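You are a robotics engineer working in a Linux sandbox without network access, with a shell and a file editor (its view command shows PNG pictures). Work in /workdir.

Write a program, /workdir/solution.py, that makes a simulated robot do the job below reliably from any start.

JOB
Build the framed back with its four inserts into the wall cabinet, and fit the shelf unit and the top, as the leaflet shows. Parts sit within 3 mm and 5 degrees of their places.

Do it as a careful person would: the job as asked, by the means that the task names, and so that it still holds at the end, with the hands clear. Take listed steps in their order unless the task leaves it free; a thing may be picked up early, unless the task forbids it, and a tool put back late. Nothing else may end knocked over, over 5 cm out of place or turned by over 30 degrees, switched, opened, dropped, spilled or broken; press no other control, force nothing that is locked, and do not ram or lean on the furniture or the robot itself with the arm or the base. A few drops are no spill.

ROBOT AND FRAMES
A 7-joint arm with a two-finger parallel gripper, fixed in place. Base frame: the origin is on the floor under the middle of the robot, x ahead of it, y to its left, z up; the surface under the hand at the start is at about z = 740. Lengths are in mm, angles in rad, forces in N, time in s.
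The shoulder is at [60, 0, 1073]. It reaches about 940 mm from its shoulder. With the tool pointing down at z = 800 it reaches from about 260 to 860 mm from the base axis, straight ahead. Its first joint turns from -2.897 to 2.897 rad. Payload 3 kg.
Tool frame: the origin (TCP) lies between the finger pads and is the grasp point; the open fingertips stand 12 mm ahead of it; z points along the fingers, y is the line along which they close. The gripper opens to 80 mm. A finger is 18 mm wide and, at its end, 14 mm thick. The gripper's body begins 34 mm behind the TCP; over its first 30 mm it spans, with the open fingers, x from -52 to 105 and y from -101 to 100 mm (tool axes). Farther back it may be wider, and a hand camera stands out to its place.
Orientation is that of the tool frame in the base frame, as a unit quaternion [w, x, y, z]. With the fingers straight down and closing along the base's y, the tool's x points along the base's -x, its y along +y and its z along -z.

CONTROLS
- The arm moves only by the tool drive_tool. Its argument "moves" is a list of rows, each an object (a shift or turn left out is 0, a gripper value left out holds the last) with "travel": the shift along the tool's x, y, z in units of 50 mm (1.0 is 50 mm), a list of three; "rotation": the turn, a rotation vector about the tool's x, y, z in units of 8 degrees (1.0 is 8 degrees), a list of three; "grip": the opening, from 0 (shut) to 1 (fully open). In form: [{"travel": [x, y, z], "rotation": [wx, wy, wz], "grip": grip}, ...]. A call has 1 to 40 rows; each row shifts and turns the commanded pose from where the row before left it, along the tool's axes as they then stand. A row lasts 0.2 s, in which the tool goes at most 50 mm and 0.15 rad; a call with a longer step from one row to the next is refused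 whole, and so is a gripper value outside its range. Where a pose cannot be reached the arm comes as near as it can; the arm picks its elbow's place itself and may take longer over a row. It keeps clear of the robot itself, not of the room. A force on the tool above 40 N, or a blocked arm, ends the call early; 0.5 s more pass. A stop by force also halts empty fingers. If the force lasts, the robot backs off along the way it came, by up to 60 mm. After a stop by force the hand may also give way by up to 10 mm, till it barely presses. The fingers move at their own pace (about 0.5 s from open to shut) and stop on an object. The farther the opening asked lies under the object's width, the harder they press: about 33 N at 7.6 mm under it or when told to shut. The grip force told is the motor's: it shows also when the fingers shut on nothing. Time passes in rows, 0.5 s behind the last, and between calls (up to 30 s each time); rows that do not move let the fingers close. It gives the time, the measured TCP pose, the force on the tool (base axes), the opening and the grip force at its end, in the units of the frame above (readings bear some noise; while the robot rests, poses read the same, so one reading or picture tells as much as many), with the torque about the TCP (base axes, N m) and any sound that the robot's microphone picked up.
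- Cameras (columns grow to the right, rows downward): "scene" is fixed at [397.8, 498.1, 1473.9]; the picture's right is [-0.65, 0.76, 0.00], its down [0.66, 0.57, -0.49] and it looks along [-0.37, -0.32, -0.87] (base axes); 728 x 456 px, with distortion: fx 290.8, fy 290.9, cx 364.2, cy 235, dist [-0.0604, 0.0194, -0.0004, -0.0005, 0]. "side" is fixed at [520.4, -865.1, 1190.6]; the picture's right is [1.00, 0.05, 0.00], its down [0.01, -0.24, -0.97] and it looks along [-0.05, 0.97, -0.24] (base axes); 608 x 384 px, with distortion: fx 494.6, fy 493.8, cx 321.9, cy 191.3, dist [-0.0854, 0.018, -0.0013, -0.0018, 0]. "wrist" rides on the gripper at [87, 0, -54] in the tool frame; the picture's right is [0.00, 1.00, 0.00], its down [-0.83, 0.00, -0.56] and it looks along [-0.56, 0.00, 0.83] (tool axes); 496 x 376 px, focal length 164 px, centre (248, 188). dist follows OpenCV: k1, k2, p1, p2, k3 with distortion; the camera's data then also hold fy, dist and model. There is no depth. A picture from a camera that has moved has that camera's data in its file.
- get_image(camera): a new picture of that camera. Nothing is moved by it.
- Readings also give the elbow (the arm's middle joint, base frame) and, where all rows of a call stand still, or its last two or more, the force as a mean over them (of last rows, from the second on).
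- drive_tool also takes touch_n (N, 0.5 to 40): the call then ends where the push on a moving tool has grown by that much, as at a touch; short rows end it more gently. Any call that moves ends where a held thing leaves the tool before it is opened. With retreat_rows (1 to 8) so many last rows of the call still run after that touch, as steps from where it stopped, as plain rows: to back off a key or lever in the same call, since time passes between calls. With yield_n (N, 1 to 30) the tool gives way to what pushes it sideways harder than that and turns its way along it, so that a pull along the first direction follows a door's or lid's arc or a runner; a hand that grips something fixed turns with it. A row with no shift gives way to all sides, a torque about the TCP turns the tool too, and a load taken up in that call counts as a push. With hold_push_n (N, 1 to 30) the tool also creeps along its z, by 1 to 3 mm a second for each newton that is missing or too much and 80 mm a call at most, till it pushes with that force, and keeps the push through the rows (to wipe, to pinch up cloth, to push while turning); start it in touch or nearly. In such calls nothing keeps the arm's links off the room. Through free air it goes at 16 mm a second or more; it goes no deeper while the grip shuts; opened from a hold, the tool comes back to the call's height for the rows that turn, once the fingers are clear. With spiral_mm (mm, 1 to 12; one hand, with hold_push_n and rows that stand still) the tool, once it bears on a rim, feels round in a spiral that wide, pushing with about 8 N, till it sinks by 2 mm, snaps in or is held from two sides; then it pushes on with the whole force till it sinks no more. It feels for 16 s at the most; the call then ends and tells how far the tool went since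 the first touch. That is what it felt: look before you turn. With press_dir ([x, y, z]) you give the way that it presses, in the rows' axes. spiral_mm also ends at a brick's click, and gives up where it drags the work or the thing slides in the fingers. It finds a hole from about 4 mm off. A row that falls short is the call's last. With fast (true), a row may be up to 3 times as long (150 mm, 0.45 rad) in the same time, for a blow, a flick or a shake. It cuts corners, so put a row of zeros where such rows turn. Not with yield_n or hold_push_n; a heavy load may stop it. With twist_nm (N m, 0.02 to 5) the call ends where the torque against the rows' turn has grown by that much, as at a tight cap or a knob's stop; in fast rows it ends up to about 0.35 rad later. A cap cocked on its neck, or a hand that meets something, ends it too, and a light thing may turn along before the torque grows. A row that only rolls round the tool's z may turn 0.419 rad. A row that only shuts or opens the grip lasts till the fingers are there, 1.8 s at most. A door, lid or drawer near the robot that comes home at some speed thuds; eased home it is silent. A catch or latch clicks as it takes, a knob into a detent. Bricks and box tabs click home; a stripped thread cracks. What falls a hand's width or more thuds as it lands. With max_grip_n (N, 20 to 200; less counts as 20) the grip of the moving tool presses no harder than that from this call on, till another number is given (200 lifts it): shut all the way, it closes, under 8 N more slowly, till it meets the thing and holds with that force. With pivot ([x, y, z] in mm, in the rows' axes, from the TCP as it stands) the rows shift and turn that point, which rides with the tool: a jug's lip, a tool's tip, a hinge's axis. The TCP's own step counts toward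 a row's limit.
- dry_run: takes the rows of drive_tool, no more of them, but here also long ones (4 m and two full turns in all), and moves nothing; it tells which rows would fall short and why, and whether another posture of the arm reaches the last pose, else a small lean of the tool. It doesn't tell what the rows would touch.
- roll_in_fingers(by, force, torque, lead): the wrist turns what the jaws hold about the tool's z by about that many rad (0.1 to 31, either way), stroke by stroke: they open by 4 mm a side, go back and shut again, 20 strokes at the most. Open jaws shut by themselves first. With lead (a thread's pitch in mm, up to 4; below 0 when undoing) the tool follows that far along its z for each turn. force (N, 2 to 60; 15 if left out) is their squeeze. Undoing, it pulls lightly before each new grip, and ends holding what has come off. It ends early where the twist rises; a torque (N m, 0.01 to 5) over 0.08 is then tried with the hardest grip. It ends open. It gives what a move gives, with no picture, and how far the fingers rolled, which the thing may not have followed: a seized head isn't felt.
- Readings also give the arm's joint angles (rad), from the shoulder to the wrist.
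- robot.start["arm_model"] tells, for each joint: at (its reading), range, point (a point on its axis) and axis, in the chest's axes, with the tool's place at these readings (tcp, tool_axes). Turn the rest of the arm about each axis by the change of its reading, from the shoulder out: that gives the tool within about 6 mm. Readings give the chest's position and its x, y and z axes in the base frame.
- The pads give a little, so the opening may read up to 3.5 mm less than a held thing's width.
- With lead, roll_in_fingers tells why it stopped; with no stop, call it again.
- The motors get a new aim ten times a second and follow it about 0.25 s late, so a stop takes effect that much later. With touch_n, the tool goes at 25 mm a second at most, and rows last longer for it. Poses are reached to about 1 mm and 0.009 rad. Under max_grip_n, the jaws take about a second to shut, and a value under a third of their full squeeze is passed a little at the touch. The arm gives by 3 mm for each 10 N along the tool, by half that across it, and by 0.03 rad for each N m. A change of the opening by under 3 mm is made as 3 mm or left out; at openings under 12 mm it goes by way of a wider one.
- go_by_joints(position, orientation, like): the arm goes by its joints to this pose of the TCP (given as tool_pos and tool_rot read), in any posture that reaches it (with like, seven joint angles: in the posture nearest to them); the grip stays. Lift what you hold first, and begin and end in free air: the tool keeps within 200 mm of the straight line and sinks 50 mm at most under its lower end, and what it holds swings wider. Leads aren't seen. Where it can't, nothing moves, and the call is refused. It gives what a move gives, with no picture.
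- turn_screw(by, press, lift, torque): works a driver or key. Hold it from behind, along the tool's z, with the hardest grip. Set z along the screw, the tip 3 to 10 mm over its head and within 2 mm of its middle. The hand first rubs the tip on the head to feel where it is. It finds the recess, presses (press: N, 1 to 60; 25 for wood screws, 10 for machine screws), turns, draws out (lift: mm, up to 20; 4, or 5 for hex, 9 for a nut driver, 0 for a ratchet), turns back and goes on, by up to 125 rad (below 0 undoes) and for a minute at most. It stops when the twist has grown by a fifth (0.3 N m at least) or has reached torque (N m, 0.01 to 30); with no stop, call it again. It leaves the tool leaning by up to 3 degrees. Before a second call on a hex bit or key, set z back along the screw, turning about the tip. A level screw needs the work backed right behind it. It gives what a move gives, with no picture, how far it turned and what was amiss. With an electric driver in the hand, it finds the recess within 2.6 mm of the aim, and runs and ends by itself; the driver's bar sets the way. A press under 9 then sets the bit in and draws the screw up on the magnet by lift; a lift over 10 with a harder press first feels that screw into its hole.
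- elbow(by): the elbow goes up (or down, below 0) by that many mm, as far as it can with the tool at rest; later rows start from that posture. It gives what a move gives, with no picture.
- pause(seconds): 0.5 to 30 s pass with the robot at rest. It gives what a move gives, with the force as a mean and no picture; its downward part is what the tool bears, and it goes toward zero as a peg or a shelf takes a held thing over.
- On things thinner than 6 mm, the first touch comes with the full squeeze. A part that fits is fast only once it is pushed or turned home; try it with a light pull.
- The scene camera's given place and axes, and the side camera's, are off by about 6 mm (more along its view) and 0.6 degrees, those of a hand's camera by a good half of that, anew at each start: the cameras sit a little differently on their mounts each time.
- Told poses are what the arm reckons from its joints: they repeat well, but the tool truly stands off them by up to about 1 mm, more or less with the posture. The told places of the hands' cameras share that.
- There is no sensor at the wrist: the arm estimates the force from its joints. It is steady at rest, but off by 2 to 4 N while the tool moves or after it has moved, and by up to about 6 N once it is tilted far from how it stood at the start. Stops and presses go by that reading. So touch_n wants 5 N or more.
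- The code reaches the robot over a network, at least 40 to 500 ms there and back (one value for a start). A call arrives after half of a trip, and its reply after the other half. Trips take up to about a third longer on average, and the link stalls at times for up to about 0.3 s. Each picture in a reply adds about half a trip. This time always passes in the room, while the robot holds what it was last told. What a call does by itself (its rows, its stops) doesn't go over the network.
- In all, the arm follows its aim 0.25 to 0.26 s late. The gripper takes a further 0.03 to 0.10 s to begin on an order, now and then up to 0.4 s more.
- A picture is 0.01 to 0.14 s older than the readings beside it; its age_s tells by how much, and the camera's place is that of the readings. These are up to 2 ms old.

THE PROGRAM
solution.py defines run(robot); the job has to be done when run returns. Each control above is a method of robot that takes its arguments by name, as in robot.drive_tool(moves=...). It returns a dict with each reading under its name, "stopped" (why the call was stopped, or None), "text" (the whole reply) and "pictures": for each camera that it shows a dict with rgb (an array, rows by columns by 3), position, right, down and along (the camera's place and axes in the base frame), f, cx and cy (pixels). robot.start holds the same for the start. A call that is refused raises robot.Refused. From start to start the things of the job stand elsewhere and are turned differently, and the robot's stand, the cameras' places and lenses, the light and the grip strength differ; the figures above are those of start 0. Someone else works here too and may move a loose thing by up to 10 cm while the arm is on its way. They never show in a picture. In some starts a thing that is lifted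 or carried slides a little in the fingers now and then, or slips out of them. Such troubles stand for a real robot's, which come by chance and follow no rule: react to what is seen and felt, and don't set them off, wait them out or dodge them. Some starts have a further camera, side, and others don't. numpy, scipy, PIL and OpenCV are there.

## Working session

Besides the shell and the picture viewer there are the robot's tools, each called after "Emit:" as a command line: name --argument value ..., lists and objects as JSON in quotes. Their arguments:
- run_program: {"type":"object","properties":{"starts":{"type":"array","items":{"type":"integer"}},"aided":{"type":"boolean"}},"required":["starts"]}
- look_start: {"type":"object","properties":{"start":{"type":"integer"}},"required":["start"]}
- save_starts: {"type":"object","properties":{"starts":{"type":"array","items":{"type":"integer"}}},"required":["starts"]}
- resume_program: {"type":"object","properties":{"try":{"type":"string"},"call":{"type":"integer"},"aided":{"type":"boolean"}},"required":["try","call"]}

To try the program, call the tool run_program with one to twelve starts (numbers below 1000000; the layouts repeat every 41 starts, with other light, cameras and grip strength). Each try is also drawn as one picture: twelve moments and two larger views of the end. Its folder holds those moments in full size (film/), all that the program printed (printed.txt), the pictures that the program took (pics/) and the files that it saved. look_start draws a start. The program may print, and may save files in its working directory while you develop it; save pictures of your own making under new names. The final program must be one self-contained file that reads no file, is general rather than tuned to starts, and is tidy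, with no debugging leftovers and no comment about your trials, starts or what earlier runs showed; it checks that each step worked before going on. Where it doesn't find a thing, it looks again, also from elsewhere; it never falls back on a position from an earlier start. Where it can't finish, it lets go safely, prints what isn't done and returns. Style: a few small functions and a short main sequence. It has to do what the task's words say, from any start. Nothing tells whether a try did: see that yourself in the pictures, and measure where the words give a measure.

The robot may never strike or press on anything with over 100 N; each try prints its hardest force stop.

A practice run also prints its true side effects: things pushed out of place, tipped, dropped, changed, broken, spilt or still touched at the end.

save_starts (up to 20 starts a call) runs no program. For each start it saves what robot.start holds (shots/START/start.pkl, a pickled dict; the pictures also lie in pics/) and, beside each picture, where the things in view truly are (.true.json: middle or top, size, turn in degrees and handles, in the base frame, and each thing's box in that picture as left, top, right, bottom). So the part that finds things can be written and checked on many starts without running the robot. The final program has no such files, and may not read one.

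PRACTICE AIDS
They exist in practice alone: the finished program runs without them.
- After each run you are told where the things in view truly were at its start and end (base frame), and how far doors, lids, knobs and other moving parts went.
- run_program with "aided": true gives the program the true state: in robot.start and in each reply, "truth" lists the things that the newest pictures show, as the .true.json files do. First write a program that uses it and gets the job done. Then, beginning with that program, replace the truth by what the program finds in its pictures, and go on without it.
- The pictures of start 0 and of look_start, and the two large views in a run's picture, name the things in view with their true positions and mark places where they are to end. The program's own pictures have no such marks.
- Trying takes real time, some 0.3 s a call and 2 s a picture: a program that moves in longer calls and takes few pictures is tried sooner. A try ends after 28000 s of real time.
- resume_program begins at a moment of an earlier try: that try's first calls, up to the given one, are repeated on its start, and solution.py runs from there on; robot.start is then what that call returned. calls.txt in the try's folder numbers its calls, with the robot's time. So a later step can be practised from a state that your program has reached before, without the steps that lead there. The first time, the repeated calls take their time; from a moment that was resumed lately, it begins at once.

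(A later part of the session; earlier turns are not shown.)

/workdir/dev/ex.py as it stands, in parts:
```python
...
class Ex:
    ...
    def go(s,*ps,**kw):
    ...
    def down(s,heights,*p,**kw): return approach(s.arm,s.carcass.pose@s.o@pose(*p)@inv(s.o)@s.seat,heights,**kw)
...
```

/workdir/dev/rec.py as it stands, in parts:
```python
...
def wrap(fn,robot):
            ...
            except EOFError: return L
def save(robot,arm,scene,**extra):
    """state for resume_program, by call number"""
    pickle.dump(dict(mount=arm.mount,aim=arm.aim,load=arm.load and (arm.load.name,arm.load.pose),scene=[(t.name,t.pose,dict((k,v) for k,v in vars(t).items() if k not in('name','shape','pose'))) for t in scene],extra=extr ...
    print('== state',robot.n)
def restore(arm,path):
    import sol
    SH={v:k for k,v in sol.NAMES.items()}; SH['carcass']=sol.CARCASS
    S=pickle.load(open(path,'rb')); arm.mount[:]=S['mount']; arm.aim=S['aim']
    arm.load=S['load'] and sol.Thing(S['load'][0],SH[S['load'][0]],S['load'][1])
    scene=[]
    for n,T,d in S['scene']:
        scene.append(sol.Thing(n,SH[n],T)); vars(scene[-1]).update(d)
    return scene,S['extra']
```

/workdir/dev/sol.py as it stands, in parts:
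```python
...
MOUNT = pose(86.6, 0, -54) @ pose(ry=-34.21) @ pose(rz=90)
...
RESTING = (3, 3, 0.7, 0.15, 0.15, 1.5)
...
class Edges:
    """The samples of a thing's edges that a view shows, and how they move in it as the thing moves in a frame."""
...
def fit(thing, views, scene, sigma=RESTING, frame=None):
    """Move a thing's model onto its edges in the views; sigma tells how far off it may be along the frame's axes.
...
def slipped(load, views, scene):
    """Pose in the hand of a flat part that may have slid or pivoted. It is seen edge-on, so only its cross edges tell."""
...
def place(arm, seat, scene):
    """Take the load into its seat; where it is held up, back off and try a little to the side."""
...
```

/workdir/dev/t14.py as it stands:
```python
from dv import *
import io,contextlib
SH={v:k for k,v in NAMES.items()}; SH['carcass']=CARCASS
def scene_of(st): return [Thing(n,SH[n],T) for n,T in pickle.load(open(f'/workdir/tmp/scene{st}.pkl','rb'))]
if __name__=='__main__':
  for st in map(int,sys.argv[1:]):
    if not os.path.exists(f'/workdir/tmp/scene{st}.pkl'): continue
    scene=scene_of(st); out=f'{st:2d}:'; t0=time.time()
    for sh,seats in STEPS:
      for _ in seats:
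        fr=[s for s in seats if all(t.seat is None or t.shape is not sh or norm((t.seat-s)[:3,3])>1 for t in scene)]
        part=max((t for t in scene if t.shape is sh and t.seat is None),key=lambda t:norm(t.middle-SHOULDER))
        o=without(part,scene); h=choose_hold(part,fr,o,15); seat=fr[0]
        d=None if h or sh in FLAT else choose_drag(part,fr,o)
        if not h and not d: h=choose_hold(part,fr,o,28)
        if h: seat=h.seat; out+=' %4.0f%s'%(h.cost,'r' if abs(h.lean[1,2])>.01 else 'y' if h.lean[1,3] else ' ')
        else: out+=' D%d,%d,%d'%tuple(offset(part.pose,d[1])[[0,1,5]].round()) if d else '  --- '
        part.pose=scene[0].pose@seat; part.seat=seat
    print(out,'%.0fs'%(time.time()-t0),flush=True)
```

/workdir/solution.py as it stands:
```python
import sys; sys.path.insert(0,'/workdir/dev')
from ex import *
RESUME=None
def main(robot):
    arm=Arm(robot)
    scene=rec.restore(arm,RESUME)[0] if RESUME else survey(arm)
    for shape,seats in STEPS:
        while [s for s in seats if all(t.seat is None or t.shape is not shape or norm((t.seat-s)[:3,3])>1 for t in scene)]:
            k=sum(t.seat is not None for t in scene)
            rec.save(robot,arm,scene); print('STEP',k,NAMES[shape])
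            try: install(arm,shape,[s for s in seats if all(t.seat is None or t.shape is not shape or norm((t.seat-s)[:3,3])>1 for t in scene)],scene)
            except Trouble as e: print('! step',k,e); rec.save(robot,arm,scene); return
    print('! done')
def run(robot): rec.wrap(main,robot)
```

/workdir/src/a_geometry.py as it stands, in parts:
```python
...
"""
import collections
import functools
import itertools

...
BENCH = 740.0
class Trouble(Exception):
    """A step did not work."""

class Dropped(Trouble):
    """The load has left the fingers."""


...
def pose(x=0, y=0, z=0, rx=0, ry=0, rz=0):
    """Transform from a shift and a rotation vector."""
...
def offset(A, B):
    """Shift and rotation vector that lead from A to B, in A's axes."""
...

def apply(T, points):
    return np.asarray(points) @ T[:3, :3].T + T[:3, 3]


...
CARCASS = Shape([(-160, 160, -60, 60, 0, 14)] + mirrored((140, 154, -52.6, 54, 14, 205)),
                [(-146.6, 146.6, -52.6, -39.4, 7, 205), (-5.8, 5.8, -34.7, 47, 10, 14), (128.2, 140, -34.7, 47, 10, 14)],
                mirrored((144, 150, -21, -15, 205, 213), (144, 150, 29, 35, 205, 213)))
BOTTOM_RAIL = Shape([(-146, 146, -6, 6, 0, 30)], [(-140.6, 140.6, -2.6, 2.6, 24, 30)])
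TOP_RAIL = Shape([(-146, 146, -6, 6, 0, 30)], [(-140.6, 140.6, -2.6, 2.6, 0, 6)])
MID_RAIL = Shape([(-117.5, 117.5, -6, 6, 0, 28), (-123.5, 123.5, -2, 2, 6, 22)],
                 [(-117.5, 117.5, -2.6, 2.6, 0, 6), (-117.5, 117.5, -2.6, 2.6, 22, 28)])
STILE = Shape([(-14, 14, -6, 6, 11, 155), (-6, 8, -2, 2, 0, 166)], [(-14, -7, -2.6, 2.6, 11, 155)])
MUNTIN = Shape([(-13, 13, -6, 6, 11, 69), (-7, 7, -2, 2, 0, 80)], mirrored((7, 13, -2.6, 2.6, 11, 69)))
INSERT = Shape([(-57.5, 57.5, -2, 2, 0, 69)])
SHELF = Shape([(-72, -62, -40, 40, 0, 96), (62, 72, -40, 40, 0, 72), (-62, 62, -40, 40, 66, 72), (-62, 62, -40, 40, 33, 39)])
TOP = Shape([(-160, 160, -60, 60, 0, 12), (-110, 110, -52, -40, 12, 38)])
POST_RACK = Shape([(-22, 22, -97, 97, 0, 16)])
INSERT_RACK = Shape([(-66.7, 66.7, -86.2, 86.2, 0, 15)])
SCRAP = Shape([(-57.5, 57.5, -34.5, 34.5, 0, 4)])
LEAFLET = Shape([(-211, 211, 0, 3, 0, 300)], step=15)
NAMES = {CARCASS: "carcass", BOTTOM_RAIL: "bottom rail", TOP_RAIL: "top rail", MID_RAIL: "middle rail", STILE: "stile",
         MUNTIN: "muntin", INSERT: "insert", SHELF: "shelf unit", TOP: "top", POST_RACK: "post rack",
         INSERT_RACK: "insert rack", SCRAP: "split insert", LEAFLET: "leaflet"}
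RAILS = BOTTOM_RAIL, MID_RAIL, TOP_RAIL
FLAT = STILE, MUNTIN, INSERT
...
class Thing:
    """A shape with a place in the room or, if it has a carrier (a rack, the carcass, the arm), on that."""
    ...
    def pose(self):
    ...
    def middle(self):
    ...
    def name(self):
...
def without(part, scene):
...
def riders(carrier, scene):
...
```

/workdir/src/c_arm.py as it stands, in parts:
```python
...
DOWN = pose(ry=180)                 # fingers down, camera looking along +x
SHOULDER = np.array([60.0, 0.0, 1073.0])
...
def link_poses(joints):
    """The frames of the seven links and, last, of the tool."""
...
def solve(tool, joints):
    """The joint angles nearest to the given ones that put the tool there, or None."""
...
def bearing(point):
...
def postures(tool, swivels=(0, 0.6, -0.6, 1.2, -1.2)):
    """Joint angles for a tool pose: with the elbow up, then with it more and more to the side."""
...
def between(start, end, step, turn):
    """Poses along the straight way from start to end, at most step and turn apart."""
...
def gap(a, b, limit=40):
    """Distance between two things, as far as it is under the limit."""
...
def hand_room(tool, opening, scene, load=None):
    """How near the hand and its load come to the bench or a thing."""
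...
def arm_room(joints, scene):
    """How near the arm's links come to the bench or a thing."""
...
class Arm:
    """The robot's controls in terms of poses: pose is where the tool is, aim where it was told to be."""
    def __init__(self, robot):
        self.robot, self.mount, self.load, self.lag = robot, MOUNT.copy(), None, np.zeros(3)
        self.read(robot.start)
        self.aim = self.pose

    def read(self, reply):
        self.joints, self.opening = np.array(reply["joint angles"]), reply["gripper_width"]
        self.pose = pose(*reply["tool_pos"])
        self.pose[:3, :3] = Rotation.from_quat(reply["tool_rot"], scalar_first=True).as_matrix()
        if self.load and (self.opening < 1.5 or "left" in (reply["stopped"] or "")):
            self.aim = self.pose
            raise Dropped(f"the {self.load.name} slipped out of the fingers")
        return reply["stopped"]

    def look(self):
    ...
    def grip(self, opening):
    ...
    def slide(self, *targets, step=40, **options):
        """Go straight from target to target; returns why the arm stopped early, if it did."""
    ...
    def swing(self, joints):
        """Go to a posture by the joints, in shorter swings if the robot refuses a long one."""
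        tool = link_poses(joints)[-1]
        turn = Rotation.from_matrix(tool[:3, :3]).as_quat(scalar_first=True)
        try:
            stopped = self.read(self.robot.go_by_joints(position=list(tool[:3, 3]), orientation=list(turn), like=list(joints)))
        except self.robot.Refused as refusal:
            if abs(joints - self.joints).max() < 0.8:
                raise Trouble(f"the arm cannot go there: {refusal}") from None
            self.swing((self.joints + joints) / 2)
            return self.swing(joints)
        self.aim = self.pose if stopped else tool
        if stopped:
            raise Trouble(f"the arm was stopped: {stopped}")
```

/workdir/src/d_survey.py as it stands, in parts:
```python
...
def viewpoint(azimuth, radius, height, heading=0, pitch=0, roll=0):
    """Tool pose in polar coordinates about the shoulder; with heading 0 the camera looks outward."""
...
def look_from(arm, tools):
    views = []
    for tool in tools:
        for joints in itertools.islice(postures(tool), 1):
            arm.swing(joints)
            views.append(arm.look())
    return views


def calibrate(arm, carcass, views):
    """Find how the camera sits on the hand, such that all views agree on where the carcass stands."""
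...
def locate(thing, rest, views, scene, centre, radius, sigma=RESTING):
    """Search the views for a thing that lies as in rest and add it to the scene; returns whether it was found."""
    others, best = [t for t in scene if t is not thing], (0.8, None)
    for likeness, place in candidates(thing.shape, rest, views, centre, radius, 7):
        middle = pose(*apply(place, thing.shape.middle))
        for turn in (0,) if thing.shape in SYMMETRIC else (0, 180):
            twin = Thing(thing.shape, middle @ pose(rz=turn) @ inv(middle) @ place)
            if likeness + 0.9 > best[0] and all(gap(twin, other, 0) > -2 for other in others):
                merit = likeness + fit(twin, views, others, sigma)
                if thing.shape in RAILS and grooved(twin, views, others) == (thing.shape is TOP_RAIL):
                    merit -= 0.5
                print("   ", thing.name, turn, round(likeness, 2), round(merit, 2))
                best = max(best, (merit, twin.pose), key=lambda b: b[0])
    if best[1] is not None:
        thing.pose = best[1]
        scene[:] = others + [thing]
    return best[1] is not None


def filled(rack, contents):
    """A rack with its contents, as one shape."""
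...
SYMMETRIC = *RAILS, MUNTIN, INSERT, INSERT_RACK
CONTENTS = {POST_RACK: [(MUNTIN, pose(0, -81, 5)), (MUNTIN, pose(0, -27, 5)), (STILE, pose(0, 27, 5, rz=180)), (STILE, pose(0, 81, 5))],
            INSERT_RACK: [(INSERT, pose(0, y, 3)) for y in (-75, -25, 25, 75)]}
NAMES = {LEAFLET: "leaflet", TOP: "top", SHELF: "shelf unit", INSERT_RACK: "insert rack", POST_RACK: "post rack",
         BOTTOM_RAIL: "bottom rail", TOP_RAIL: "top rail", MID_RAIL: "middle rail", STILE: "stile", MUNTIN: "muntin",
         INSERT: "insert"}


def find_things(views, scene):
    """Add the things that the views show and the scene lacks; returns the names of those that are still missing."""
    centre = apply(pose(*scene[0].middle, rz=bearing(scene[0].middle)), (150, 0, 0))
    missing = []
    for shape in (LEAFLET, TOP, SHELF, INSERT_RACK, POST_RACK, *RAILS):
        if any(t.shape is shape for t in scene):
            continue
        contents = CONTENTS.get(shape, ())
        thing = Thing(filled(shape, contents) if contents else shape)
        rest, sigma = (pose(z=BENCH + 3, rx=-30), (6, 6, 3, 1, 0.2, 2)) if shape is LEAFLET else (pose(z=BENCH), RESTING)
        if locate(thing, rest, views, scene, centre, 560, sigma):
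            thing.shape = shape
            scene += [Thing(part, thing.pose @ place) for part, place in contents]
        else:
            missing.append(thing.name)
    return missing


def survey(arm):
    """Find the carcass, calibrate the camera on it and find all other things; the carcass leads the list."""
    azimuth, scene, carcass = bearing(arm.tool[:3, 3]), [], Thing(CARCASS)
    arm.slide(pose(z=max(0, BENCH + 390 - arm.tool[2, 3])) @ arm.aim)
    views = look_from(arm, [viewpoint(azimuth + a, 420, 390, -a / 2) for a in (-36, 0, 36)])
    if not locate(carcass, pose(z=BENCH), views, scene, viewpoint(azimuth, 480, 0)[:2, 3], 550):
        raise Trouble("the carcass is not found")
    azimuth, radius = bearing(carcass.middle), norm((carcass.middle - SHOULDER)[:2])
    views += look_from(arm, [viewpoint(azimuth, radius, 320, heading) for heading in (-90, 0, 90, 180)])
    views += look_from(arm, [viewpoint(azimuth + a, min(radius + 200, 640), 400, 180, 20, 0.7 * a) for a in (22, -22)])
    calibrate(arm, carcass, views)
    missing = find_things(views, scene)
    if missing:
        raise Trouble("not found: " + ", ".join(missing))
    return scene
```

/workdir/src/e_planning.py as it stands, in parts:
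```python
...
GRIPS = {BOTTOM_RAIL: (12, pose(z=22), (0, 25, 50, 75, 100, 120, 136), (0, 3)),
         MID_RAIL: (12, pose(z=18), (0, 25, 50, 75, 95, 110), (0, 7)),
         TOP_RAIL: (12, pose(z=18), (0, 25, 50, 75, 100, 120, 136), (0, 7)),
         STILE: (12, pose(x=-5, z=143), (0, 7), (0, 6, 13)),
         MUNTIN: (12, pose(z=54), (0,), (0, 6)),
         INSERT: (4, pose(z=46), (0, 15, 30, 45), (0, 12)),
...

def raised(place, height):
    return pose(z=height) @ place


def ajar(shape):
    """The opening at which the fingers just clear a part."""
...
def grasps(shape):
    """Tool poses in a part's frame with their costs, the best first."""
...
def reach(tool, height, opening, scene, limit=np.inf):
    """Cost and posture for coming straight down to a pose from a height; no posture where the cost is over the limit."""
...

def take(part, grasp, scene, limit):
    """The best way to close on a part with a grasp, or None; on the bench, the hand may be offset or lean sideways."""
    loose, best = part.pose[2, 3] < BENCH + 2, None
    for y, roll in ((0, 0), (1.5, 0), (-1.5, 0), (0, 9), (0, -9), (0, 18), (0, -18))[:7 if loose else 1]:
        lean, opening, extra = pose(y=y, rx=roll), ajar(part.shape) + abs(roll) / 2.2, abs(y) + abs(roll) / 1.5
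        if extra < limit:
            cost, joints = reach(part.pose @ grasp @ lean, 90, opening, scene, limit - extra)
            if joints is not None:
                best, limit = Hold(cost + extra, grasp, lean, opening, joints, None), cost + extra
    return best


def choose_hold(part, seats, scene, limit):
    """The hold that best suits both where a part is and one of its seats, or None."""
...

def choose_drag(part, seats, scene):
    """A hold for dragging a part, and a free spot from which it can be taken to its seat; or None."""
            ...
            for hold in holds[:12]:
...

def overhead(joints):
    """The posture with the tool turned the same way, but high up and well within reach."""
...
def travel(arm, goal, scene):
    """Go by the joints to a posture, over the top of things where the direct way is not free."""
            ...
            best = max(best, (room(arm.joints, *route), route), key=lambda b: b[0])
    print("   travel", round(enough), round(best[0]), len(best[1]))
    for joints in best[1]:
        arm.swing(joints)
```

```bash
cd /workdir && python - <<'E'
def sub(f,a,b):
    s=open(f).read(); assert s.count(a)==1,(f,a,s.count(a)); open(f,'w').write(s.replace(a,b))
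sub('src/c_arm.py','if self.load and (self.opening < 1.5 or "left" in (reply["stopped"] or "")):','if self.load and self.opening < 1.5:')
f='src/d_survey.py'
sub(f,"others, best = [t for t in scene if t is not thing], (0.8, None)","others, best = without(thing, scene), (1.3 if thing.shape is SCRAP else 0.8, None)")
sub(f,'''        thing.pose = best[1]
        scene[:]''','''        thing.place, thing.carrier = best[1], None
        scene[:]''')
s=open(f).read()
a=s.index("RAILS = BOTTOM_RAIL"); 
s=s[:a]+'''CONTENTS = {POST_RACK: [(MUNTIN, pose(0, -81, 5)), (MUNTIN, pose(0, -27, 5)),
                        (STILE, pose(0, 27, 5, rz=180)), (STILE, pose(0, 81, 5))],
            INSERT_RACK: [(INSERT, pose(0, y, 3)) for y in (-75, -25, 25, 75)]}


def find_things(views, scene):
    """Add the things that the views show and the scene lacks; returns the names of needed ones that are still missing."""
    centre = apply(pose(*scene[0].middle, rz=bearing(scene[0].middle)), (150, 0, 0))
    missing = []
    for shape in (LEAFLET, TOP, SHELF, INSERT_RACK, POST_RACK, *RAILS, SCRAP):
        if any(t.shape is shape for t in scene):
            continue
        contents = CONTENTS.get(shape, ())
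        thing = Thing(filled(shape, contents) if contents else shape)
        rest, sigma = (pose(z=BENCH + 3, rx=-30), (6, 6, 3, 1, 0.2, 2)) if shape is LEAFLET else (pose(z=BENCH), RESTING)
        if locate(thing, rest, views, scene, centre, 560, sigma):
            thing.shape = shape
            scene += [Thing(part, place, thing) for part, place in contents]
        elif shape is not SCRAP:
            missing.append(NAMES[shape])
    return missing


def find_carcass(arm, scene):
    """Find the carcass and calibrate the camera on it; returns the views taken."""
    azimuth, carcass, views = bearing(arm.pose[:3, 3]), Thing(CARCASS), []
    arm.slide(raised(arm.aim, max(0, BENCH + 390 - arm.pose[2, 3])))
    for turns in ((-36, 0, 36), (-70, -18, 18, 70)):
        views += look_from(arm, [viewpoint(azimuth + a, 420, 390, -a / 2) for a in turns])
        if locate(carcass, pose(z=BENCH), views, scene, viewpoint(azimuth, 480, 0)[:2, 3], 550):
            break
    else:
        raise Trouble("the carcass is not found")
    azimuth, radius = bearing(carcass.middle), norm((carcass.middle - SHOULDER)[:2])
    views += look_from(arm, [viewpoint(azimuth, radius, 320, heading) for heading in (-90, 0, 90, 180)])
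    views += look_from(arm, [viewpoint(azimuth + a, min(radius + 200, 640), 400, 180, 20, 0.7 * a) for a in (22, -22)])
    calibrate(arm, carcass, views)
    return views


def survey(arm, scene):
    """Fill the scene with all things on the bench; the carcass leads the list."""
    views = find_carcass(arm, scene)
    for turns in ((), (-30, 30), (15, -15)):
        azimuths = bearing(scene[0].middle) + np.array(turns)
        views += look_from(arm, [viewpoint(a, 600, 390, heading) for a in azimuths for heading in (-80, 0, 80)])
        missing = find_things(views, scene)
        if not missing:
            return
    raise Trouble("not found: " + ", ".join(missing))


'''
open(f,'w').write(s)
sub(f,'''        for joints in itertools.islice(postures(tool), 1):
            arm.swing(joints)
            views.append(arm.look())
''','''        for joints in itertools.islice(postures(tool), 1):
            with contextlib.suppress(Unreachable):
                arm.swing(joints)
                views.append(arm.look())
''')
sub('src/a_geometry.py',"import collections\n","import collections\nimport contextlib\n")
sub('src/a_geometry.py','''class Dropped(Trouble):''','''class Unreachable(Trouble):
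    """The robot refuses a posture."""


class Dropped(Trouble):''')
sub('src/c_arm.py','raise Trouble(f"the arm cannot go there','raise Unreachable(f"the arm cannot go there')
sub('src/a_geometry.py','''def apply(T, points):''','''def raised(place, height):
    return pose(z=height) @ place


def apply(T, points):''')
f='src/e_planning.py'
sub(f,'''def raised(place, height):
    return pose(z=height) @ place


''','')
s=open(f).read()
a=s.index("def choose_drag"); b=s.index("def overhead")
s=s[:a]+'''def spots(part, scene):
    """Free places on the bench for a part, the nearest first."""
    bench = Delaunay(np.concatenate([apply(t.pose, t.shape.points[::20])[:, :2] for t in scene + [part]]))
    room = min(8, *(gap(part, thing) - 1 for thing in scene))
    steps = (0, 35, -35, 70, -70, 110, -110, 160, -160, 220, -220)
    for x, y, turn in sorted(itertools.product(steps, steps, (0, 25, -25, 90)), key=lambda m: norm(np.multiply(m, (1, 1, 2))))[1:]:
        spot = Thing(part.shape, part.pose @ pose(x, y, rz=turn))
        if bench.find_simplex(spot.middle[:2]) >= 0 and all(gap(spot, thing, 9) > room for thing in scene):
            yield spot


def passable(part, hold, spot, height, scene):
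    """Whether a held part can go straight to a spot at a height over the bench, and be let go there."""
    start, goal, joints = part.pose @ hold.grasp @ hold.lean, spot.pose @ hold.grasp, hold.joints
    room = min(5, *(gap(part, thing) - 1 for thing in scene))
    for tool in between(raised(start, height), raised(goal, height), 15, 6) + [goal, raised(goal, 80)]:
        joints, load = solve(tool, joints), Thing(part.shape, tool @ inv(hold.grasp))
        if (joints is None or arm_room(joints, scene) < 5 or hand_room(tool, hold.opening, scene) < 1
                or any(gap(load, thing, 6) < room for thing in scene)):
            return False
    return True


def choose_shift(part, seats, scene, later):
    """A hold, a spot and a height for shifting a part such that it can be taken to its seat in a later scene; or None."""
    holds = [hold._replace(cost=hold.cost + cost / 4) for cost, grasp in grasps(part.shape)
             if (hold := take(part, grasp, scene, 20))]
    holds.sort(key=lambda hold: hold.cost)
    for spot in spots(part, scene) if holds else ():
        if choose_hold(spot, seats, later, 12):
            for height, hold in itertools.product((0.5, 50, 130), holds[:12]):
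                balanced = part.shape is not TOP or abs(hold.grasp[0, 3]) < 60
                if (height < 1 or balanced) and passable(part, hold, spot, height, scene):
                    return hold, spot.pose, height
    return None


def choose_part(shape, seats, scene):
    """The loose part of a shape to go next and its hold, if it has a good one: the farthest of those that do."""
    parts = [t for t in scene if t.shape is shape and t.carrier is not scene[0]]
    parts.sort(key=lambda t: -norm(t.middle - SHOULDER))
    for limit, part in itertools.product((15, 28) if shape in FLAT else (15,), parts):
        if hold := choose_hold(part, seats, without(part, scene), limit):
            return part, hold
    return parts[0], None


'''+s[b:]
s=s.replace('''    print("   travel", round(enough), round(best[0]), len(best[1]))\n''','''    if best[0] < enough: print("   TRAVEL", round(enough), round(best[0]), len(best[1]))\n''')
open(f,'w').write(s)

open('src/f_handling.py','w').write('''# ---------------------------------------------------------------- picking up

def steer(arm, target, **options):
    """Bring the load, or else the tool, to a pose, making good what the moves before missed by."""
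    held = arm.load.place if arm.load else np.eye(4)
    stopped = arm.slide(pose(*arm.lag) @ target @ inv(held), step=6, **options)
    if not stopped:
        arm.lag = (arm.lag + 0.6 * (target - arm.pose @ held)[:3, 3]).clip(-1, 1) * (1, 1, 0)
    return stopped


def sight(part, views, scene, sigma):
    """Fit a part that waits. One in a rack is seen edge-on, so the rack and its neighbours tell where it is."""
    if part.carrier:
        fit(part.carrier, views, scene, np.multiply(sigma, 0.6), carried=riders(part.carrier, scene))
        return fit(Thing(part.shape, part.pose), views, without(part, scene), (0.2, 0.5, 0.2, 0.5, 0.1, 0.3))
    return fit(part, views, scene, sigma)


def find_again(arm, thing, scene):
    """Look for a thing around the place where it was, and then from farther off."""
    azimuth, radius, views = bearing(thing.middle), min(norm((thing.middle - SHOULDER)[:2]), 660), []
    before = thing.pose
    for turn, height, search in ((0, 320, 180), (20, 400, 350)):
        for side in (-1, 0, 1):
            for joints in itertools.islice(postures(viewpoint(azimuth - side * turn, radius, height, 70 * side)), 1):
                with contextlib.suppress(Unreachable):
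                    travel(arm, joints, scene)
                    views.append(arm.look())
        if sight(thing, views, scene, RESTING) > 0.7 or locate(thing, pose(z=BENCH), views, scene, thing.middle, search):
            print("! found again", thing.name, offset(before, thing.pose))
            return
    raise Trouble(f"the {thing.name} is not found")


def strayed(view, scene):
    """The things that stand free on the bench and are not where this view should show them."""
    shown = [t for t in scene if t.shape in (CARCASS, TOP, SHELF, *RAILS) and not t.carrier
             and Edges(view, t, scene, np.eye(4)).worth.sum() > 60]
    scores = [fit(Thing(t.shape, t.pose), [view], without(t, scene), (1.5, 1.5, 0.7, 0.15, 0.15, 0.5)) for t in shown]
    print("   watch", [(t.name, round(float(s), 2)) for t, s in zip(shown, scores)])
    return [t for t, score in zip(shown, scores) if score < 0.3]


def seize(arm, part, hold, scene):
    """Close the fingers on a part and return True, or else find anew what was not in its place."""
    travel(arm, hold.joints, scene)
    arm.grip(hold.opening)
    arm.lag[:], views = 0, [arm.look()]
    before = part.pose
    score, lost = sight(part, views, scene, RESTING), strayed(views[0], scene)
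    print("   far fit %.2f" % score, offset(before, part.pose))
    if score > 0.5 and not lost and not arm.slide(raised(part.pose @ hold.grasp @ hold.lean, 40), step=10, touch_n=15):
        views.append(arm.look())
        before = part.pose
        sight(part, views, scene, (1, 1, 0.7, 0.15, 0.15, 0.5))
        score = fit(Thing(part.shape, part.pose), views[1:], without(part, scene), (0.3, 0.5, 0.3, 0.3, 0.1, 0.3))
        print("   near fit %.2f" % score, offset(before, part.pose))
        if score > 0.5 and not steer(arm, part.pose @ hold.grasp @ hold.lean, touch_n=8):
            arm.grip(0)
            missed = offset(part.pose @ hold.grasp @ hold.lean, arm.pose)
            print("   gripped", arm.opening, missed)
            if abs(arm.opening - GRIPS[part.shape][0]) < 2.5:
                arm.load, arm.home = part, Thing(part.shape, part.place, part.carrier)
                part.place, part.carrier = inv(hold.grasp @ pose(missed[0], 0, missed[2], ry=missed[4])), arm
                scene.remove(part)
                return True
            arm.grip(hold.opening)
    arm.slide(link_poses(hold.joints)[-1])
    for thing in lost or [part]:
        find_again(arm, thing, scene)
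    return False


def release(arm, scene, carrier=None, place=None):
    """Open the fingers and draw them off upward; the part rests where it is, or at a place on a carrier."""
    part, arm.load = arm.load, None
    arm.grip(ajar(part.shape))
    part.place, part.carrier = place if carrier else part.pose, carrier
    scene.append(part)
    arm.slide(raised(arm.pose, 30), step=10)
    arm.slide(raised(arm.aim, 50))


def shift(arm, part, plan, scene):
    """Drag or carry a part to another spot on the bench."""
    hold, spot, height = plan
    print("   shift", part.name, round(hold.cost, 1), offset(DOWN, hold.grasp), offset(np.eye(4), hold.lean), offset(part.pose, spot), height)
    if seize(arm, part, hold, scene):
        spot = raised(spot, arm.home.pose[2, 3] - spot[2, 3]) @ inv(part.place)
        arm.slide(raised(arm.aim, height), step=10)
        arm.slide(raised(spot, height), raised(spot, 0), step=6, touch_n=12)
        release(arm, scene)


def fetch(arm, shape, seats, scene):
    """Pick up a part of a shape, after shifting it if it lies badly; returns the seat that the hold suits."""
    for _ in range(6):
        part, hold = choose_part(shape, seats, scene)
        others = without(part, scene)
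        if not hold and not part.carrier and (plan := choose_shift(part, seats, others, others)):
            shift(arm, part, plan, scene)
            continue
        hold = hold or choose_hold(part, seats, others, 28)
        if not hold:
            break
        print("   hold", part.name, round(hold.cost, 1), offset(DOWN, hold.grasp), offset(np.eye(4), hold.lean))
        if seize(arm, part, hold, scene):
            if arm.slide(raised(arm.aim, 30), step=10, touch_n=20):
                print("! stuck")
            arm.slide(raised(arm.aim, 60))
            return hold.seat
    raise Trouble(f"the {NAMES[shape]} cannot be picked up")


def lift_off(arm, scene):
    """Come down with the load to where it was taken from, and let go."""
    home = arm.home
    arm.slide(raised(arm.aim, max(0, BENCH + 250 - arm.load.pose[2, 3])), step=15)
    travel(arm, descent(home.pose @ inv(arm.load.place), 90, arm, scene), scene)
    arm.lag[:] = 0
    for height in (20, 15, -1):
        steer(arm, raised(home.pose, height), touch_n=8)
    release(arm, scene, home.carrier, home.place)


''')
open('src/g_placing.py','w').write('''# ---------------------------------------------------------------- fitting in

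BACK = -46                          # the middle plane of the framed back, in the carcass's frame
FRAME = [(BOTTOM_RAIL, [pose(0, BACK, 7)]),
         (STILE, [pose(-132, BACK, 26, rz=180), pose(132, BACK, 26)])]
FILLING = [(MUNTIN, [pose(0, BACK, 26)]),
           (INSERT, [pose(-65.5, BACK, 31), pose(65.5, BACK, 31)]),
           (MID_RAIL, [pose(0, BACK, 95)]),
           (SHELF, [pose(67, 6.2, 10)]),
           (MUNTIN, [pose(0, BACK, 112)]),
           (INSERT, [pose(-65.5, BACK, 117), pose(65.5, BACK, 117)]),
           (TOP_RAIL, [pose(0, BACK, 181)]),
           (TOP, [pose(0, 0, 205)])]


def refit(thing, view, scene, tight, loose, frame=None):
    """Fit a thing that has probably stayed put; the loose fit counts only where it is clearly a better one."""
    moved, others = Thing(thing.shape, thing.pose), without(thing, scene)
    before = thing.pose
    score, moved_score = fit(thing, [view], others, tight, frame), fit(moved, [view], others, loose, frame)
    F = pose(*thing.middle) if frame is None else frame
    print("   fit %s %.2f" % (thing.name, score), offset(F, thing.pose @ inv(before) @ F), "%.2f" % moved_score, offset(F, moved.pose @ inv(before) @ F))
    if moved_score > score + 0.04:
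        thing.pose = moved.pose
    return max(score, moved_score)


def track_load(load, views, scene):
    """Bring the load's place in the hand up to date."""
    if load.shape in FLAT:
        load.place = slipped(load, views, scene)
    pads = load.pose @ pose(*inv(load.place)[:3, 3])
    if load.shape in FLAT:
        before = load.place
        score = fit(load, views[-1:], scene, (0.01, 0.5, 0.01, 0.3, 0.01, 0.3), pads)
        print("   held %.2f" % score, offset(before, load.place))
    elif load.shape in RAILS:
        refit(load, views[-1], scene, (0.01, 0.5, 0.2, 0.3, 0.1, 0.3), (0.01, 0.5, 5, 0.3, 2.5, 0.3), pads)
    else:
        refit(load, views[-1], scene, (0.7, 0.7, 0.7, 0.7, 0.7, 0.3), (1.5, 1.5, 5, 3, 3, 0.5), pads)


def observe(arm, scene, *earlier):
    """Take a picture and bring the load and the carcass up to date; an earlier view of the same hold helps."""
    view = arm.look()
    if arm.load:
        track_load(arm.load, [*earlier, view], scene)
    screens = scene + [arm.load] * bool(arm.load)
    view.agreement = refit(scene[0], view, screens, (0.6, 0.6, 0.4, 0.01, 0.01, 0.15), (3, 3, 0.6, 0.01, 0.01, 1))
    return view


def misplaced(place, seat, carcass):
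    """How far a pose is off a seat, in the carcass's axes."""
    origin = carcass.pose @ pose(*seat[:3, 3])
    return offset(origin, place @ inv(carcass.pose @ seat) @ origin)


def legs(shape, seat):
    """The way into a seat, as legs of (x, y, z, turn) offsets from it; the first leg only leads to the start."""
    def gate(height, to, x=0):
        return [(x, 0, z, 0) for z in (height + 7, height + 4, to)]

    out, stiles = np.sign(seat[0, 3]), 181 - seat[2, 3]
    if shape in (BOTTOM_RAIL, TOP_RAIL):    # in from behind, one end first
        return [[(-2, -22, 15, 3)], [(-2, -10, 15, 3), (1.5, -10, 15, 3), (1.5, -4, 15, 0), (0.5, 0.5, 15, 0)],
                [(0, 0, 14, 0), (0, 0, 2 + 4 * (shape is TOP_RAIL), 0)], [(0, 0, -3, 0)]]
    if shape is STILE:                      # into the groove, then along it to the mortise
        return [[(-3 * out, 0, 26, 0)], gate(11, 7, -3 * out), [(out, 0, 7, 0), (out / 2, 0, -3, 0)]]
    if shape is MID_RAIL:
        return [[(0, 0, 102, 0)], gate(86, 81.5), [(0, 0, 75, 0)], gate(11, -3)]
    if shape is INSERT and stiles > 100:    # into the stile's groove, then outward past the muntin's tenon
        return [[(-2 * out, 0, 167, 0)], gate(150, 145, -2 * out), [(out, 0, 90, 0)] + gate(75, 70, out),
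                [(out, 0, 59, 0)], gate(6, -3)]
    if shape is INSERT:
        return [[(out / 2, 0, 92, 0)], gate(75, 70, out / 2), [(out / 2, 0, 59, 0)], gate(6, -3)]
    if shape is SHELF:
        return [[(-4, 0, 24, 0)], gate(4, -3)]
    return [[(0, 0, 26, 0)], gate(11 if shape is MUNTIN else 8, -3)]


def waypoint(carcass, seat, x, y, z, turn=0):
    """A part's pose at an offset from its seat. The back can tip backward, so its parts keep a little to the front."""
    origin = pose(*seat[:3, 3])
    return carcass.pose @ origin @ pose(x, y + 0.15 * (seat[1, 3] == BACK), z, rz=turn) @ inv(origin) @ seat


def height_left(load, seat, carcass):
    """How far the highest point of the load's lower side is above its seat."""
    corners = list(itertools.product(*np.c_[load.shape.low, load.shape.high][:2], [0]))
    return apply(inv(carcass.pose @ seat) @ load.pose, corners)[:, 2].max()


def jiggle(arm, carcass):
    """Work the load to and fro under a light push."""
    shifts = [(0, 0), (0, -1.4), (1.8, -0.5), (0, 1), (-1.8, -0.5), (0, -1.4), (0, 0.8), (0, 0)]
    arm.slide(*[pose(*carcass.pose[:3, :3] @ (x, y, -2)) @ arm.aim for x, y in shifts], step=1.5)


def follow(arm, leg, nudge, seat, carcass):
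    """Take the load along a leg of its way in, up to where it meets something."""
    for point in leg:
        for attempt in range(2):
            stopped = steer(arm, waypoint(carcass, seat, *np.add(point, nudge)), touch_n=8)
            off = misplaced(arm.load.pose, seat, carcass)
            print("   at", np.add(point, nudge), off, "STOP" if stopped else "")
            if not stopped:
                break
            if off[2] < 1.3 or off[2] > 13 or attempt:
                return
            jiggle(arm, carcass)


def approach(arm, seat, start, scene):
    """Bring the load to the start of its way in, measuring it and the carcass as it comes down."""
    carcass, height = scene[0], max(40, 240 - seat[2, 3] - start[2])
    for _ in range(3):
        travel(arm, descent(waypoint(carcass, seat, *start) @ inv(arm.load.place), height + 20, arm, scene), scene)
        view = arm.look()
        arm.slide(raised(arm.aim, -20))
        view = observe(arm, scene, view)
        if view.agreement > 0.45:
            arm.lag[:] = 0
            arm.slide(waypoint(carcass, seat, *start) @ inv(arm.load.place), step=25, touch_n=10)
            return observe(arm, scene, view)
        find_again(arm, carcass, scene)
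    raise Trouble("the carcass is not seen from above")


def insert(arm, seat, scene):
    """Take the load into its seat; where it is held up, back off and try a little to the side. Returns whether it is in."""
    way, carcass = legs(arm.load.shape, seat), scene[0]
    approach(arm, seat, way[0][0], scene)
    for leg in way[1:]:
        for x, y in ((0, 0), (0, -0.7), (0, 0.6), (1, -0.2), (-1, -0.2), (0, -1.3), (2.5, 0), (-2.5, 0)):
            follow(arm, leg, (x, y, 0, 0), seat, carcass)
            view = observe(arm, scene)
            left = height_left(arm.load, seat, carcass)
            print("   end", misplaced(arm.load.pose, seat, carcass), "left %.1f" % left)
            if left < max(0, leg[-1][2]) + 2.3:
                break
            print("   RETRY")
            arm.slide(raised(arm.aim, 8))
            observe(arm, scene, view)
        else:
            return False
    return True


def inspect(arm, part, scene):
    """Look at the cabinet from before or behind; returns whether a part is seen in its seat."""
    carcass, choices = scene[0], []
    for heading, pitch in itertools.product((-90, -60, -120, 90, 60, 120)[:3 if part.shape is SHELF else 6], (-30, -10)):
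        tool = carcass.pose @ pose(part.place[0, 3] / 2, BACK, 270, rz=heading) @ pose(x=-90, ry=pitch) @ DOWN
        cost, joints = reach(tool, 0, arm.opening, scene)
        if joints is not None:
            choices.append((cost + (pitch + 30) / 5 + abs(abs(heading) - 90) / 15 + abs(joints - arm.joints).max(), joints))
    travel(arm, min(choices, key=lambda c: c[0])[1], scene)
    view = observe(arm, scene)
    twin = Thing(part.shape, part.pose)
    score = fit(twin, [view], without(part, scene), (0.6, 0.6, 0.6, 0.3, 0.3, 0.2))
    print("   seen %.2f" % score, misplaced(twin.pose, part.place, carcass))
    return True


def recover(arm, scene):
    """Find the part that has slipped out of the fingers."""
    part, arm.load = arm.load, None
    print("! dropped", part.name, "at", part.middle, "home", arm.home.middle)
    part.place, part.carrier = arm.home.place, arm.home.carrier
    scene.append(part)
    arm.slide(raised(arm.pose, 60))
    find_again(arm, part, scene)


def install(arm, shape, seats, scene):
    """Put a part of a shape into one of the seats; if it does not go in, put it back and take it anew."""
    for _ in range(3):
        try:
            seat = fetch(arm, shape, seats, scene)
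            part = arm.load
            if insert(arm, seat, scene):
                release(arm, scene, scene[0], seat)
                if inspect(arm, part, scene):
                    return
                raise Trouble(f"the {part.name} is not seen in its place")
            print("! put back")
            lift_off(arm, scene)
        except Dropped:
            recover(arm, scene)
    raise Trouble(f"the {NAMES[shape]} does not go in")


def vacant(seats, scene):
    return [seat for seat in seats if all(norm((t.place - seat)[:3, 3]) > 1 for t in riders(scene[0], scene))]


def make_room(arm, steps, scene):
    """Shift in good time the parts that the hand could not get at later."""
    later = list(scene)
    for shape, seat in ((shape, seat) for shape, seats in steps for seat in seats):
        part, hold = choose_part(shape, [seat], later)
        later.remove(part)
        if not hold and not part.carrier and (plan := choose_shift(part, [seat], without(part, scene), later)):
            shift(arm, part, plan, scene)
        later.append(Thing(shape, seat, scene[0]))
''')
sub('src/e_planning.py','''def take(part, grasp''','''def descent(tool, height, arm, scene):
    """A posture from which the arm can come straight down to a pose."""
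    for things in (scene, []):
        if (joints := reach(tool, height, arm.opening, things)[1]) is not None:
            return joints
    raise Trouble("the place is out of reach")


def take(part, grasp''')
sub('src/c_arm.py',"self.robot, self.mount, self.load, self.lag = robot, MOUNT.copy(), None, np.zeros(3)","self.robot, self.mount, self.lag = robot, MOUNT.copy(), np.zeros(3)\n        self.load = self.home = None")
s=open('src/f_handling.py').read().replace('lift_off','put_back'); open('src/f_handling.py','w').write(s)
s=open('src/g_placing.py').read().replace('lift_off','put_back'); open('src/g_placing.py','w').write(s)

s=open('dev/rec.py').read()
s=s[:s.index('def save(')]+'''def save(robot,arm,scene,**extra):
    """state for resume_program, by call number"""
    idx=lambda c: None if c is None else 'arm' if c is arm else scene.index(c)
    one=lambda t: t and (t.name,t.place,idx(t.carrier))
    pickle.dump(dict(v=2,mount=arm.mount,aim=arm.aim,load=one(arm.load),home=one(arm.home),scene=[one(t) for t in scene],extra=extra),open(f'state{robot.n}.pkl','wb'))
    print('== state',robot.n)
def restore(arm,path):
    import sol
    SH={v:k for k,v in sol.NAMES.items()}
    S=pickle.load(open(path,'rb')); arm.mount[:]=S['mount']; arm.aim=S['aim']
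    if 'v' not in S:
        scene=[sol.Thing(SH[n],T) for n,T,d in S['scene']]
        for t,(n,T,d) in zip(scene,S['scene']):
            if d.get('seat') is not None: t.carrier,t.place=scene[0],d['seat']
            elif t.shape in sol.FLAT:
                t.carrier=[r for r in scene if r.shape is (sol.INSERT_RACK if t.shape is sol.INSERT else sol.POST_RACK)][0]; t.pose=T
                t.place=min((p for s,p in sol.CONTENTS[t.carrier.shape]),key=lambda p:np.linalg.norm((p-t.place)[:3,3]))
        return scene,S['extra']
    scene=[sol.Thing(SH[n],T) for n,T,c in S['scene']]
    car=lambda c: None if c is None else arm if c=='arm' else scene[c]
    for t,(n,T,c) in zip(scene,S['scene']): t.carrier=car(c)
    arm.load,arm.home=[x and sol.Thing(SH[x[0]],x[1],car(x[2])) for x in (S['load'],S['home'])]
    return scene,S['extra']
'''
open('dev/rec.py','w').write(s)
open('solution.py','w').write('''import sys; sys.path.insert(0,'/workdir/dev')
import rec
from sol import *
RESUME=None
def main(robot):
    arm,scene=Arm(robot),[]
    if RESUME: scene=rec.restore(arm,RESUME)[0]
    else: survey(arm,scene)
    for shape,seats in FRAME+FILLING:
        while vacant(seats,scene):
            k=len(riders(scene[0],scene))
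            rec.save(robot,arm,scene); print('STEP',k,NAMES[shape])
            try:
                if k==3: make_room(arm,FILLING,scene)
                install(arm,shape,vacant(seats,scene),scene)
            except Trouble as e: print('! step',k,e); rec.save(robot,arm,scene); return
    rec.save(robot,arm,scene); print('! done')
def run(robot): rec.wrap(main,robot)
''')
open('dev/t14.py','w').write('''from dv import *
import io,contextlib
SH={v:k for k,v in NAMES.items()}
def scene_of(st):
    sc=[Thing(SH[n],T) for n,T in pickle.load(open(f'/workdir/tmp/scene{st}.pkl','rb'))]
    for t in sc:
        if t.shape in FLAT:
            T=t.pose; t.carrier=[r for r in sc if r.shape is (INSERT_RACK if t.shape is INSERT else POST_RACK)][0]; t.pose=T
    return sc
def fake_shift(arm,part,plan,scene):
    global out
    out+=' [%s%s%d,%d,%d%s]'%(part.name[0]+part.name[-1],'D' if plan[2]<1 else 'C',*offset(part.pose,plan[1])[[0,1,5]].round(),'r' if abs(plan[0].lean[1,2])>.01 else ''); part.pose=plan[1]
sol.shift=fake_shift
if __name__=='__main__':
  for st in map(int,sys.argv[1:]):
    if not os.path.exists(f'/workdir/tmp/scene{st}.pkl'): continue
    scene=scene_of(st); out=f'{st:2d}:'; t0=time.time()
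    for sh,seats in FRAME+FILLING:
      for _ in seats:
        fr=vacant(seats,scene)
        if len(riders(scene[0],scene))==3: make_room(None,FILLING,scene); out+=' |'
        part,h=choose_part(sh,fr,scene); o=without(part,scene); seat=fr[0]
        if not h and not part.carrier and (p:=choose_shift(part,fr,o,o)): fake_shift(None,part,p,scene); part,h=choose_part(sh,fr,scene)
        h=h or choose_hold(part,fr,o,28)
        if h: seat=h.seat; out+=' %2.0f%s'%(h.cost,'r' if abs(h.lean[1,2])>.01 else 'y' if h.lean[1,3] else '')
        else: out+=' ---'
        part.carrier,part.place=scene[0],seat
    print(out,'%.0fs'%(time.time()-t0),flush=True)
''')
E
dev/build.sh; cd dev; (python t14.py $(seq 0 2 39) > ../tmp/p0.txt 2>&1 &  python t14.py $(seq 1 2 39) > ../tmp/p1.txt 2>&1; wait); sort -n ../tmp/p0.txt ../tmp/p1.txt
```

```text
 0: 10  4  3 |  2  9  6  5  0  0  3  2  3  1 9s
 1:  4  6  3 |  2  7  6  3  0  0  3  1  7y  1 10s
 2:  3  4  3 [mlD0,0,25] |  2 10  4  6  5  0  1  0  4  2 18s
 3: 10  4  3 |  2  7 10  5  0  0  3  1  3  2 9s
 4: [blD0,-35,0]  5  9  3 [mlD-35,0,-25] [tpD-35,35,0r] |  2  4  1  7  6r  0  0  0  4 10r 25s
 5: [blD-70,0,0]  8  9  3 [mlD-35,0,0] |  2  1  1  7  2  0  2  1  3  1 23s
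 6: [blD-35,0,0]  9  5  4 |  2  3  4  6  0  0  2  0  3  7 17s
 7: [blD-35,0,0]  8  5  3 [mlD-35,0,0] |  2  1  1  7  0  0  3  2  3  4 21s
 8: [blD-35,0,0]  9  5  3 |  2  4  6  4  0  0  3  1  3  2 20s
 9:  3  6  3 |  2  3  2 15y  0  0  0  0  3  9 11s
10: [blD70,0,0]  7  6  3 |  2  3  3  8  2  0  1  0  3  1 17s
11:  7  5  3 |  2  3  5 14  0  0  3  3  3  1 12s
12: 10  6  3 |  2  3  4 12  0  0  1  0  3  1 10s
13:  9  5  3 [tpD-35,35,0] |  2  5  5 ---  1  0  1  0  4 11 124s
14: 11  9  7 |  2  5  6  9y  0  0  1  1  4  6 13s
15: [blD35,0,0] 10  4  3 [mlD35,0,0] [tpD0,35,0] |  2  3  4  8y  0  0  1  0  3  3 27s
16:  3  9  3 |  2  4  4  6  0  0  0  0  3  1 7s
17:  8  4  3 |  2  3  4  7  0  0  1  0  3  2 8s
18:  5  5  3 |  2  4  6  3  0  0  1  0  4  5 10s
20:  3  4  3 [mlD35,0,0] |  2 11  2  4  0  0  3  0  3  6 12s
21: [blD35,0,0]  9  5  3 |  2  5  4  6  1  0  2  0  3  3 13s
22:  5  5  3 [mlD-35,0,0] |  2  3  4  7  0  0  1  0  3  5y 14s
23: 10r  4  3 [mlD35,0,0] [tpD0,35,0] |  2  3  2  6  0  0  1  0  3  3 17s
24: [blD70,0,0]  8 12  3 |  2  5  3  5  0  0  2  0  3  1 22s
25:  5  4  3 |  2  3  7  3  0  0  3  2  3  2 8s
26: 11  4  3 [mlD35,0,0] |  2  8 13r  6  0  0  3  1  3  2 15s
29: 13  4  3 |  2  5  1  3 14r  0  0  0  4  7r 8s
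30: [blD-70,0,0]  7  4  3 [tpD0,35,0] |  2  3  1  8 14r  0  1  0  3 11r 33s
31: 12  5  3 |  2  1  1  6  0  0  2  2  6y 12 17s
32:  4  6  4 [tpD0,35,0] |  2  2  2  3  0  0  0  2  5  2 11s
34:  7  4  3 |  2  4  4  3  0  0  1  0  3  2 6s
35:  6  5  3 [stD70,0,25r] |  2  6  7  3  4  0  3  1  4 --- 28s
36: [blD-35,0,0]  8  5  3 |  2  3  2  3  0  0  0  0 12 14 22s
37: ---  3 --- [mlD-70,0,0] |  3  1  4  5  0  0  4 15 10r  1 36s
38:  6  4  3 [tpD0,35,0] |  2  7  8  3  0  0  1  0  3  8y 12s
39: [blD-70,0,0]  7  4  3 [mlD35,-35,0] |  2  3  3  7  1  0  1  0  4  2 22s
```

Emit:
run_program --starts '[45,60,71]'

```text
start 45: the program ran to its end; ended at 228 s after 137 calls; force stops 0; side effects: none; picture: runs/023_start45/film.png
truly, at the start (base frame, mm): 
truly, at the end (base frame, mm): 
! found again bottom rail [-0.03  0.2   0.08  0.05  0.04  0.02]
! found again bottom rail [ 0.18 -0.05 -0.37  0.04  0.03 -0.03]
! found again bottom rail [ 0.65  0.06 -0.24  0.04  0.02  0.02]
! found again bottom rail [-0.05  0.03  0.16  0.03 -0.01 -0.  ]
! found again bottom rail [-0.1   0.11 -0.4   0.02  0.01 -0.1 ]
! found again bottom rail [ 0.13  0.14 -0.14  0.03  0.03 -0.02]
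! step 0 the bottom rail cannot be picked up
real 181 s, waiting 122 s, 137 calls

start 60: the program ran to its end; ended at 888 s after 611 calls; force stops 0; side effects: none; picture: runs/023_start60/film.png
truly, at the start (base frame, mm): wall cabinet carcass middle [462.0, 295.0, 847.0], turned -45.0 degrees; long rail middle [417.0, 516.0, 755.0], turned 45.0 degrees; long rail middle [308.0, 576.0, 755.0], turned 41.0 degrees; tenoned rail middle [327.0, 506.0, 754.0], turned 48.0 degrees; long stile middle [225.0, 581.0, 828.0], turned 135.0 degrees; short muntin middle [148.0, 505.0, 785.0], turned -45.0 degrees; long stile middle [263.0, 619.0, 828.0], turned -45.0 degrees; short muntin middle [187.0, 543.0, 785.0], turned -45.0 degrees; cherry insert middle [694.0, 168.0, 777.0], turned -45.0 degrees; cherry insert middle [659.0, 133.0, 777.0], turned -45.0 degrees; cherry insert middle [624.0, 98.0, 777.0], turned -45.0 degrees; cherry insert middle [588.0, 62.0, 777.0], turned -45.0 degrees; shelf unit middle [809.0, 223.0, 788.0], turned -43.0 degrees; cabinet top board middle [629.0, 463.0, 759.0], turned -2.0 degrees
truly, at the end (base frame, mm): wall cabinet carcass middle [458.0, 293.0, 847.0], turned -45.0 degrees; long rail middle [425.0, 261.0, 762.0], turned -45.0 degrees; long rail middle [308.0, 576.0, 755.0], turned 41.0 degrees; tenoned rail middle [425.0, 261.0, 849.0], turned -45.0 degrees; long stile middle [518.0, 167.0, 849.0], turned -47.0 degrees; short muntin middle [425.0, 261.0, 892.0], turned -45.0 degrees; long stile middle [331.0, 354.0, 849.0], turned 136.0 degrees; short muntin middle [425.0, 261.0, 806.0], turned -45.0 degrees; cherry insert middle [379.0, 307.0, 805.0], turned -45.0 degrees; cherry insert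 middle [472.0, 215.0, 805.0], turned 135.0 degrees; cherry insert middle [373.0, 312.0, 922.0], turned -44.0 degrees; cherry insert middle [585.0, 59.0, 783.0], turned -44.0 degrees; shelf unit middle [509.0, 251.0, 798.0], turned -45.0 degrees; cabinet top board middle [629.0, 463.0, 759.0], turned -2.0 degrees; scrap tray middle [741.0, 13.0, 751.0], turned -45.0 degrees
! put back
! found again insert [ 229.1   -13.68   -2.97   -0.06    0.13 -179.66]
! step 10 the insert cannot be picked up
real 1091 s, waiting 1003 s, 611 calls

start 71: the program ran to its end; ended at 83 s after 30 calls; force stops 1, the hardest at 86 N; side effects: wc carcass is still touched; picture: runs/023_start71/film.png
truly, at the start (base frame, mm): wall cabinet carcass middle [517.0, 371.0, 847.0], turned 138.0 degrees; long rail middle [401.0, 522.0, 755.0], turned 44.0 degrees; long rail middle [321.0, 576.0, 755.0], turned 48.0 degrees; tenoned rail middle [374.0, 565.0, 754.0], turned 43.0 degrees; long stile middle [260.0, 617.0, 828.0], turned 135.0 degrees; short muntin middle [184.0, 540.0, 785.0], turned -45.0 degrees; long stile middle [298.0, 655.0, 828.0], turned -45.0 degrees; short muntin middle [222.0, 578.0, 785.0], turned -45.0 degrees; cherry insert middle [730.0, 204.0, 777.0], turned -45.0 degrees; cherry insert middle [694.0, 168.0, 777.0], turned -45.0 degrees; cherry insert middle [659.0, 133.0, 777.0], turned -45.0 degrees; cherry insert middle [624.0, 98.0, 777.0], turned -45.0 degrees; shelf unit middle [816.0, 250.0, 788.0], turned -139.0 degrees; cabinet top board middle [653.0, 471.0, 759.0], turned -41.0 degrees
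truly, at the end (base frame, mm): wall cabinet carcass middle [517.0, 371.0, 846.0], turned 138.0 degrees; long rail middle [401.0, 522.0, 755.0], turned 44.0 degrees; long rail middle [321.0, 576.0, 755.0], turned 48.0 degrees; tenoned rail middle [374.0, 565.0, 754.0], turned 43.0 degrees; long stile middle [260.0, 617.0, 828.0], turned 135.0 degrees; short muntin middle [184.0, 540.0, 785.0], turned -45.0 degrees; long stile middle [298.0, 655.0, 828.0], turned -45.0 degrees; short muntin middle [222.0, 578.0, 785.0], turned -45.0 degrees; cherry insert middle [730.0, 204.0, 777.0], turned -45.0 degrees; cherry insert middle [694.0, 168.0, 777.0], turned -45.0 degrees; cherry insert middle [659.0, 133.0, 777.0], turned -45.0 degrees; cherry insert middle [624.0, 98.0, 777.0], turned -45.0 degrees; shelf unit middle [816.0, 250.0, 788.0], turned -139.0 degrees; cabinet top board middle [653.0, 471.0, 759.0], turned -41.0 degrees; cabinet leaflet middle [476.0, 871.0, 873.0], turned -42.0 degrees
! step 0 the arm was stopped: the force on the tool passed its limit at 86 N (the readings are from after the stop); the commanded pose is now the measured one
real 82 s, waiting 42 s, 30 calls
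```

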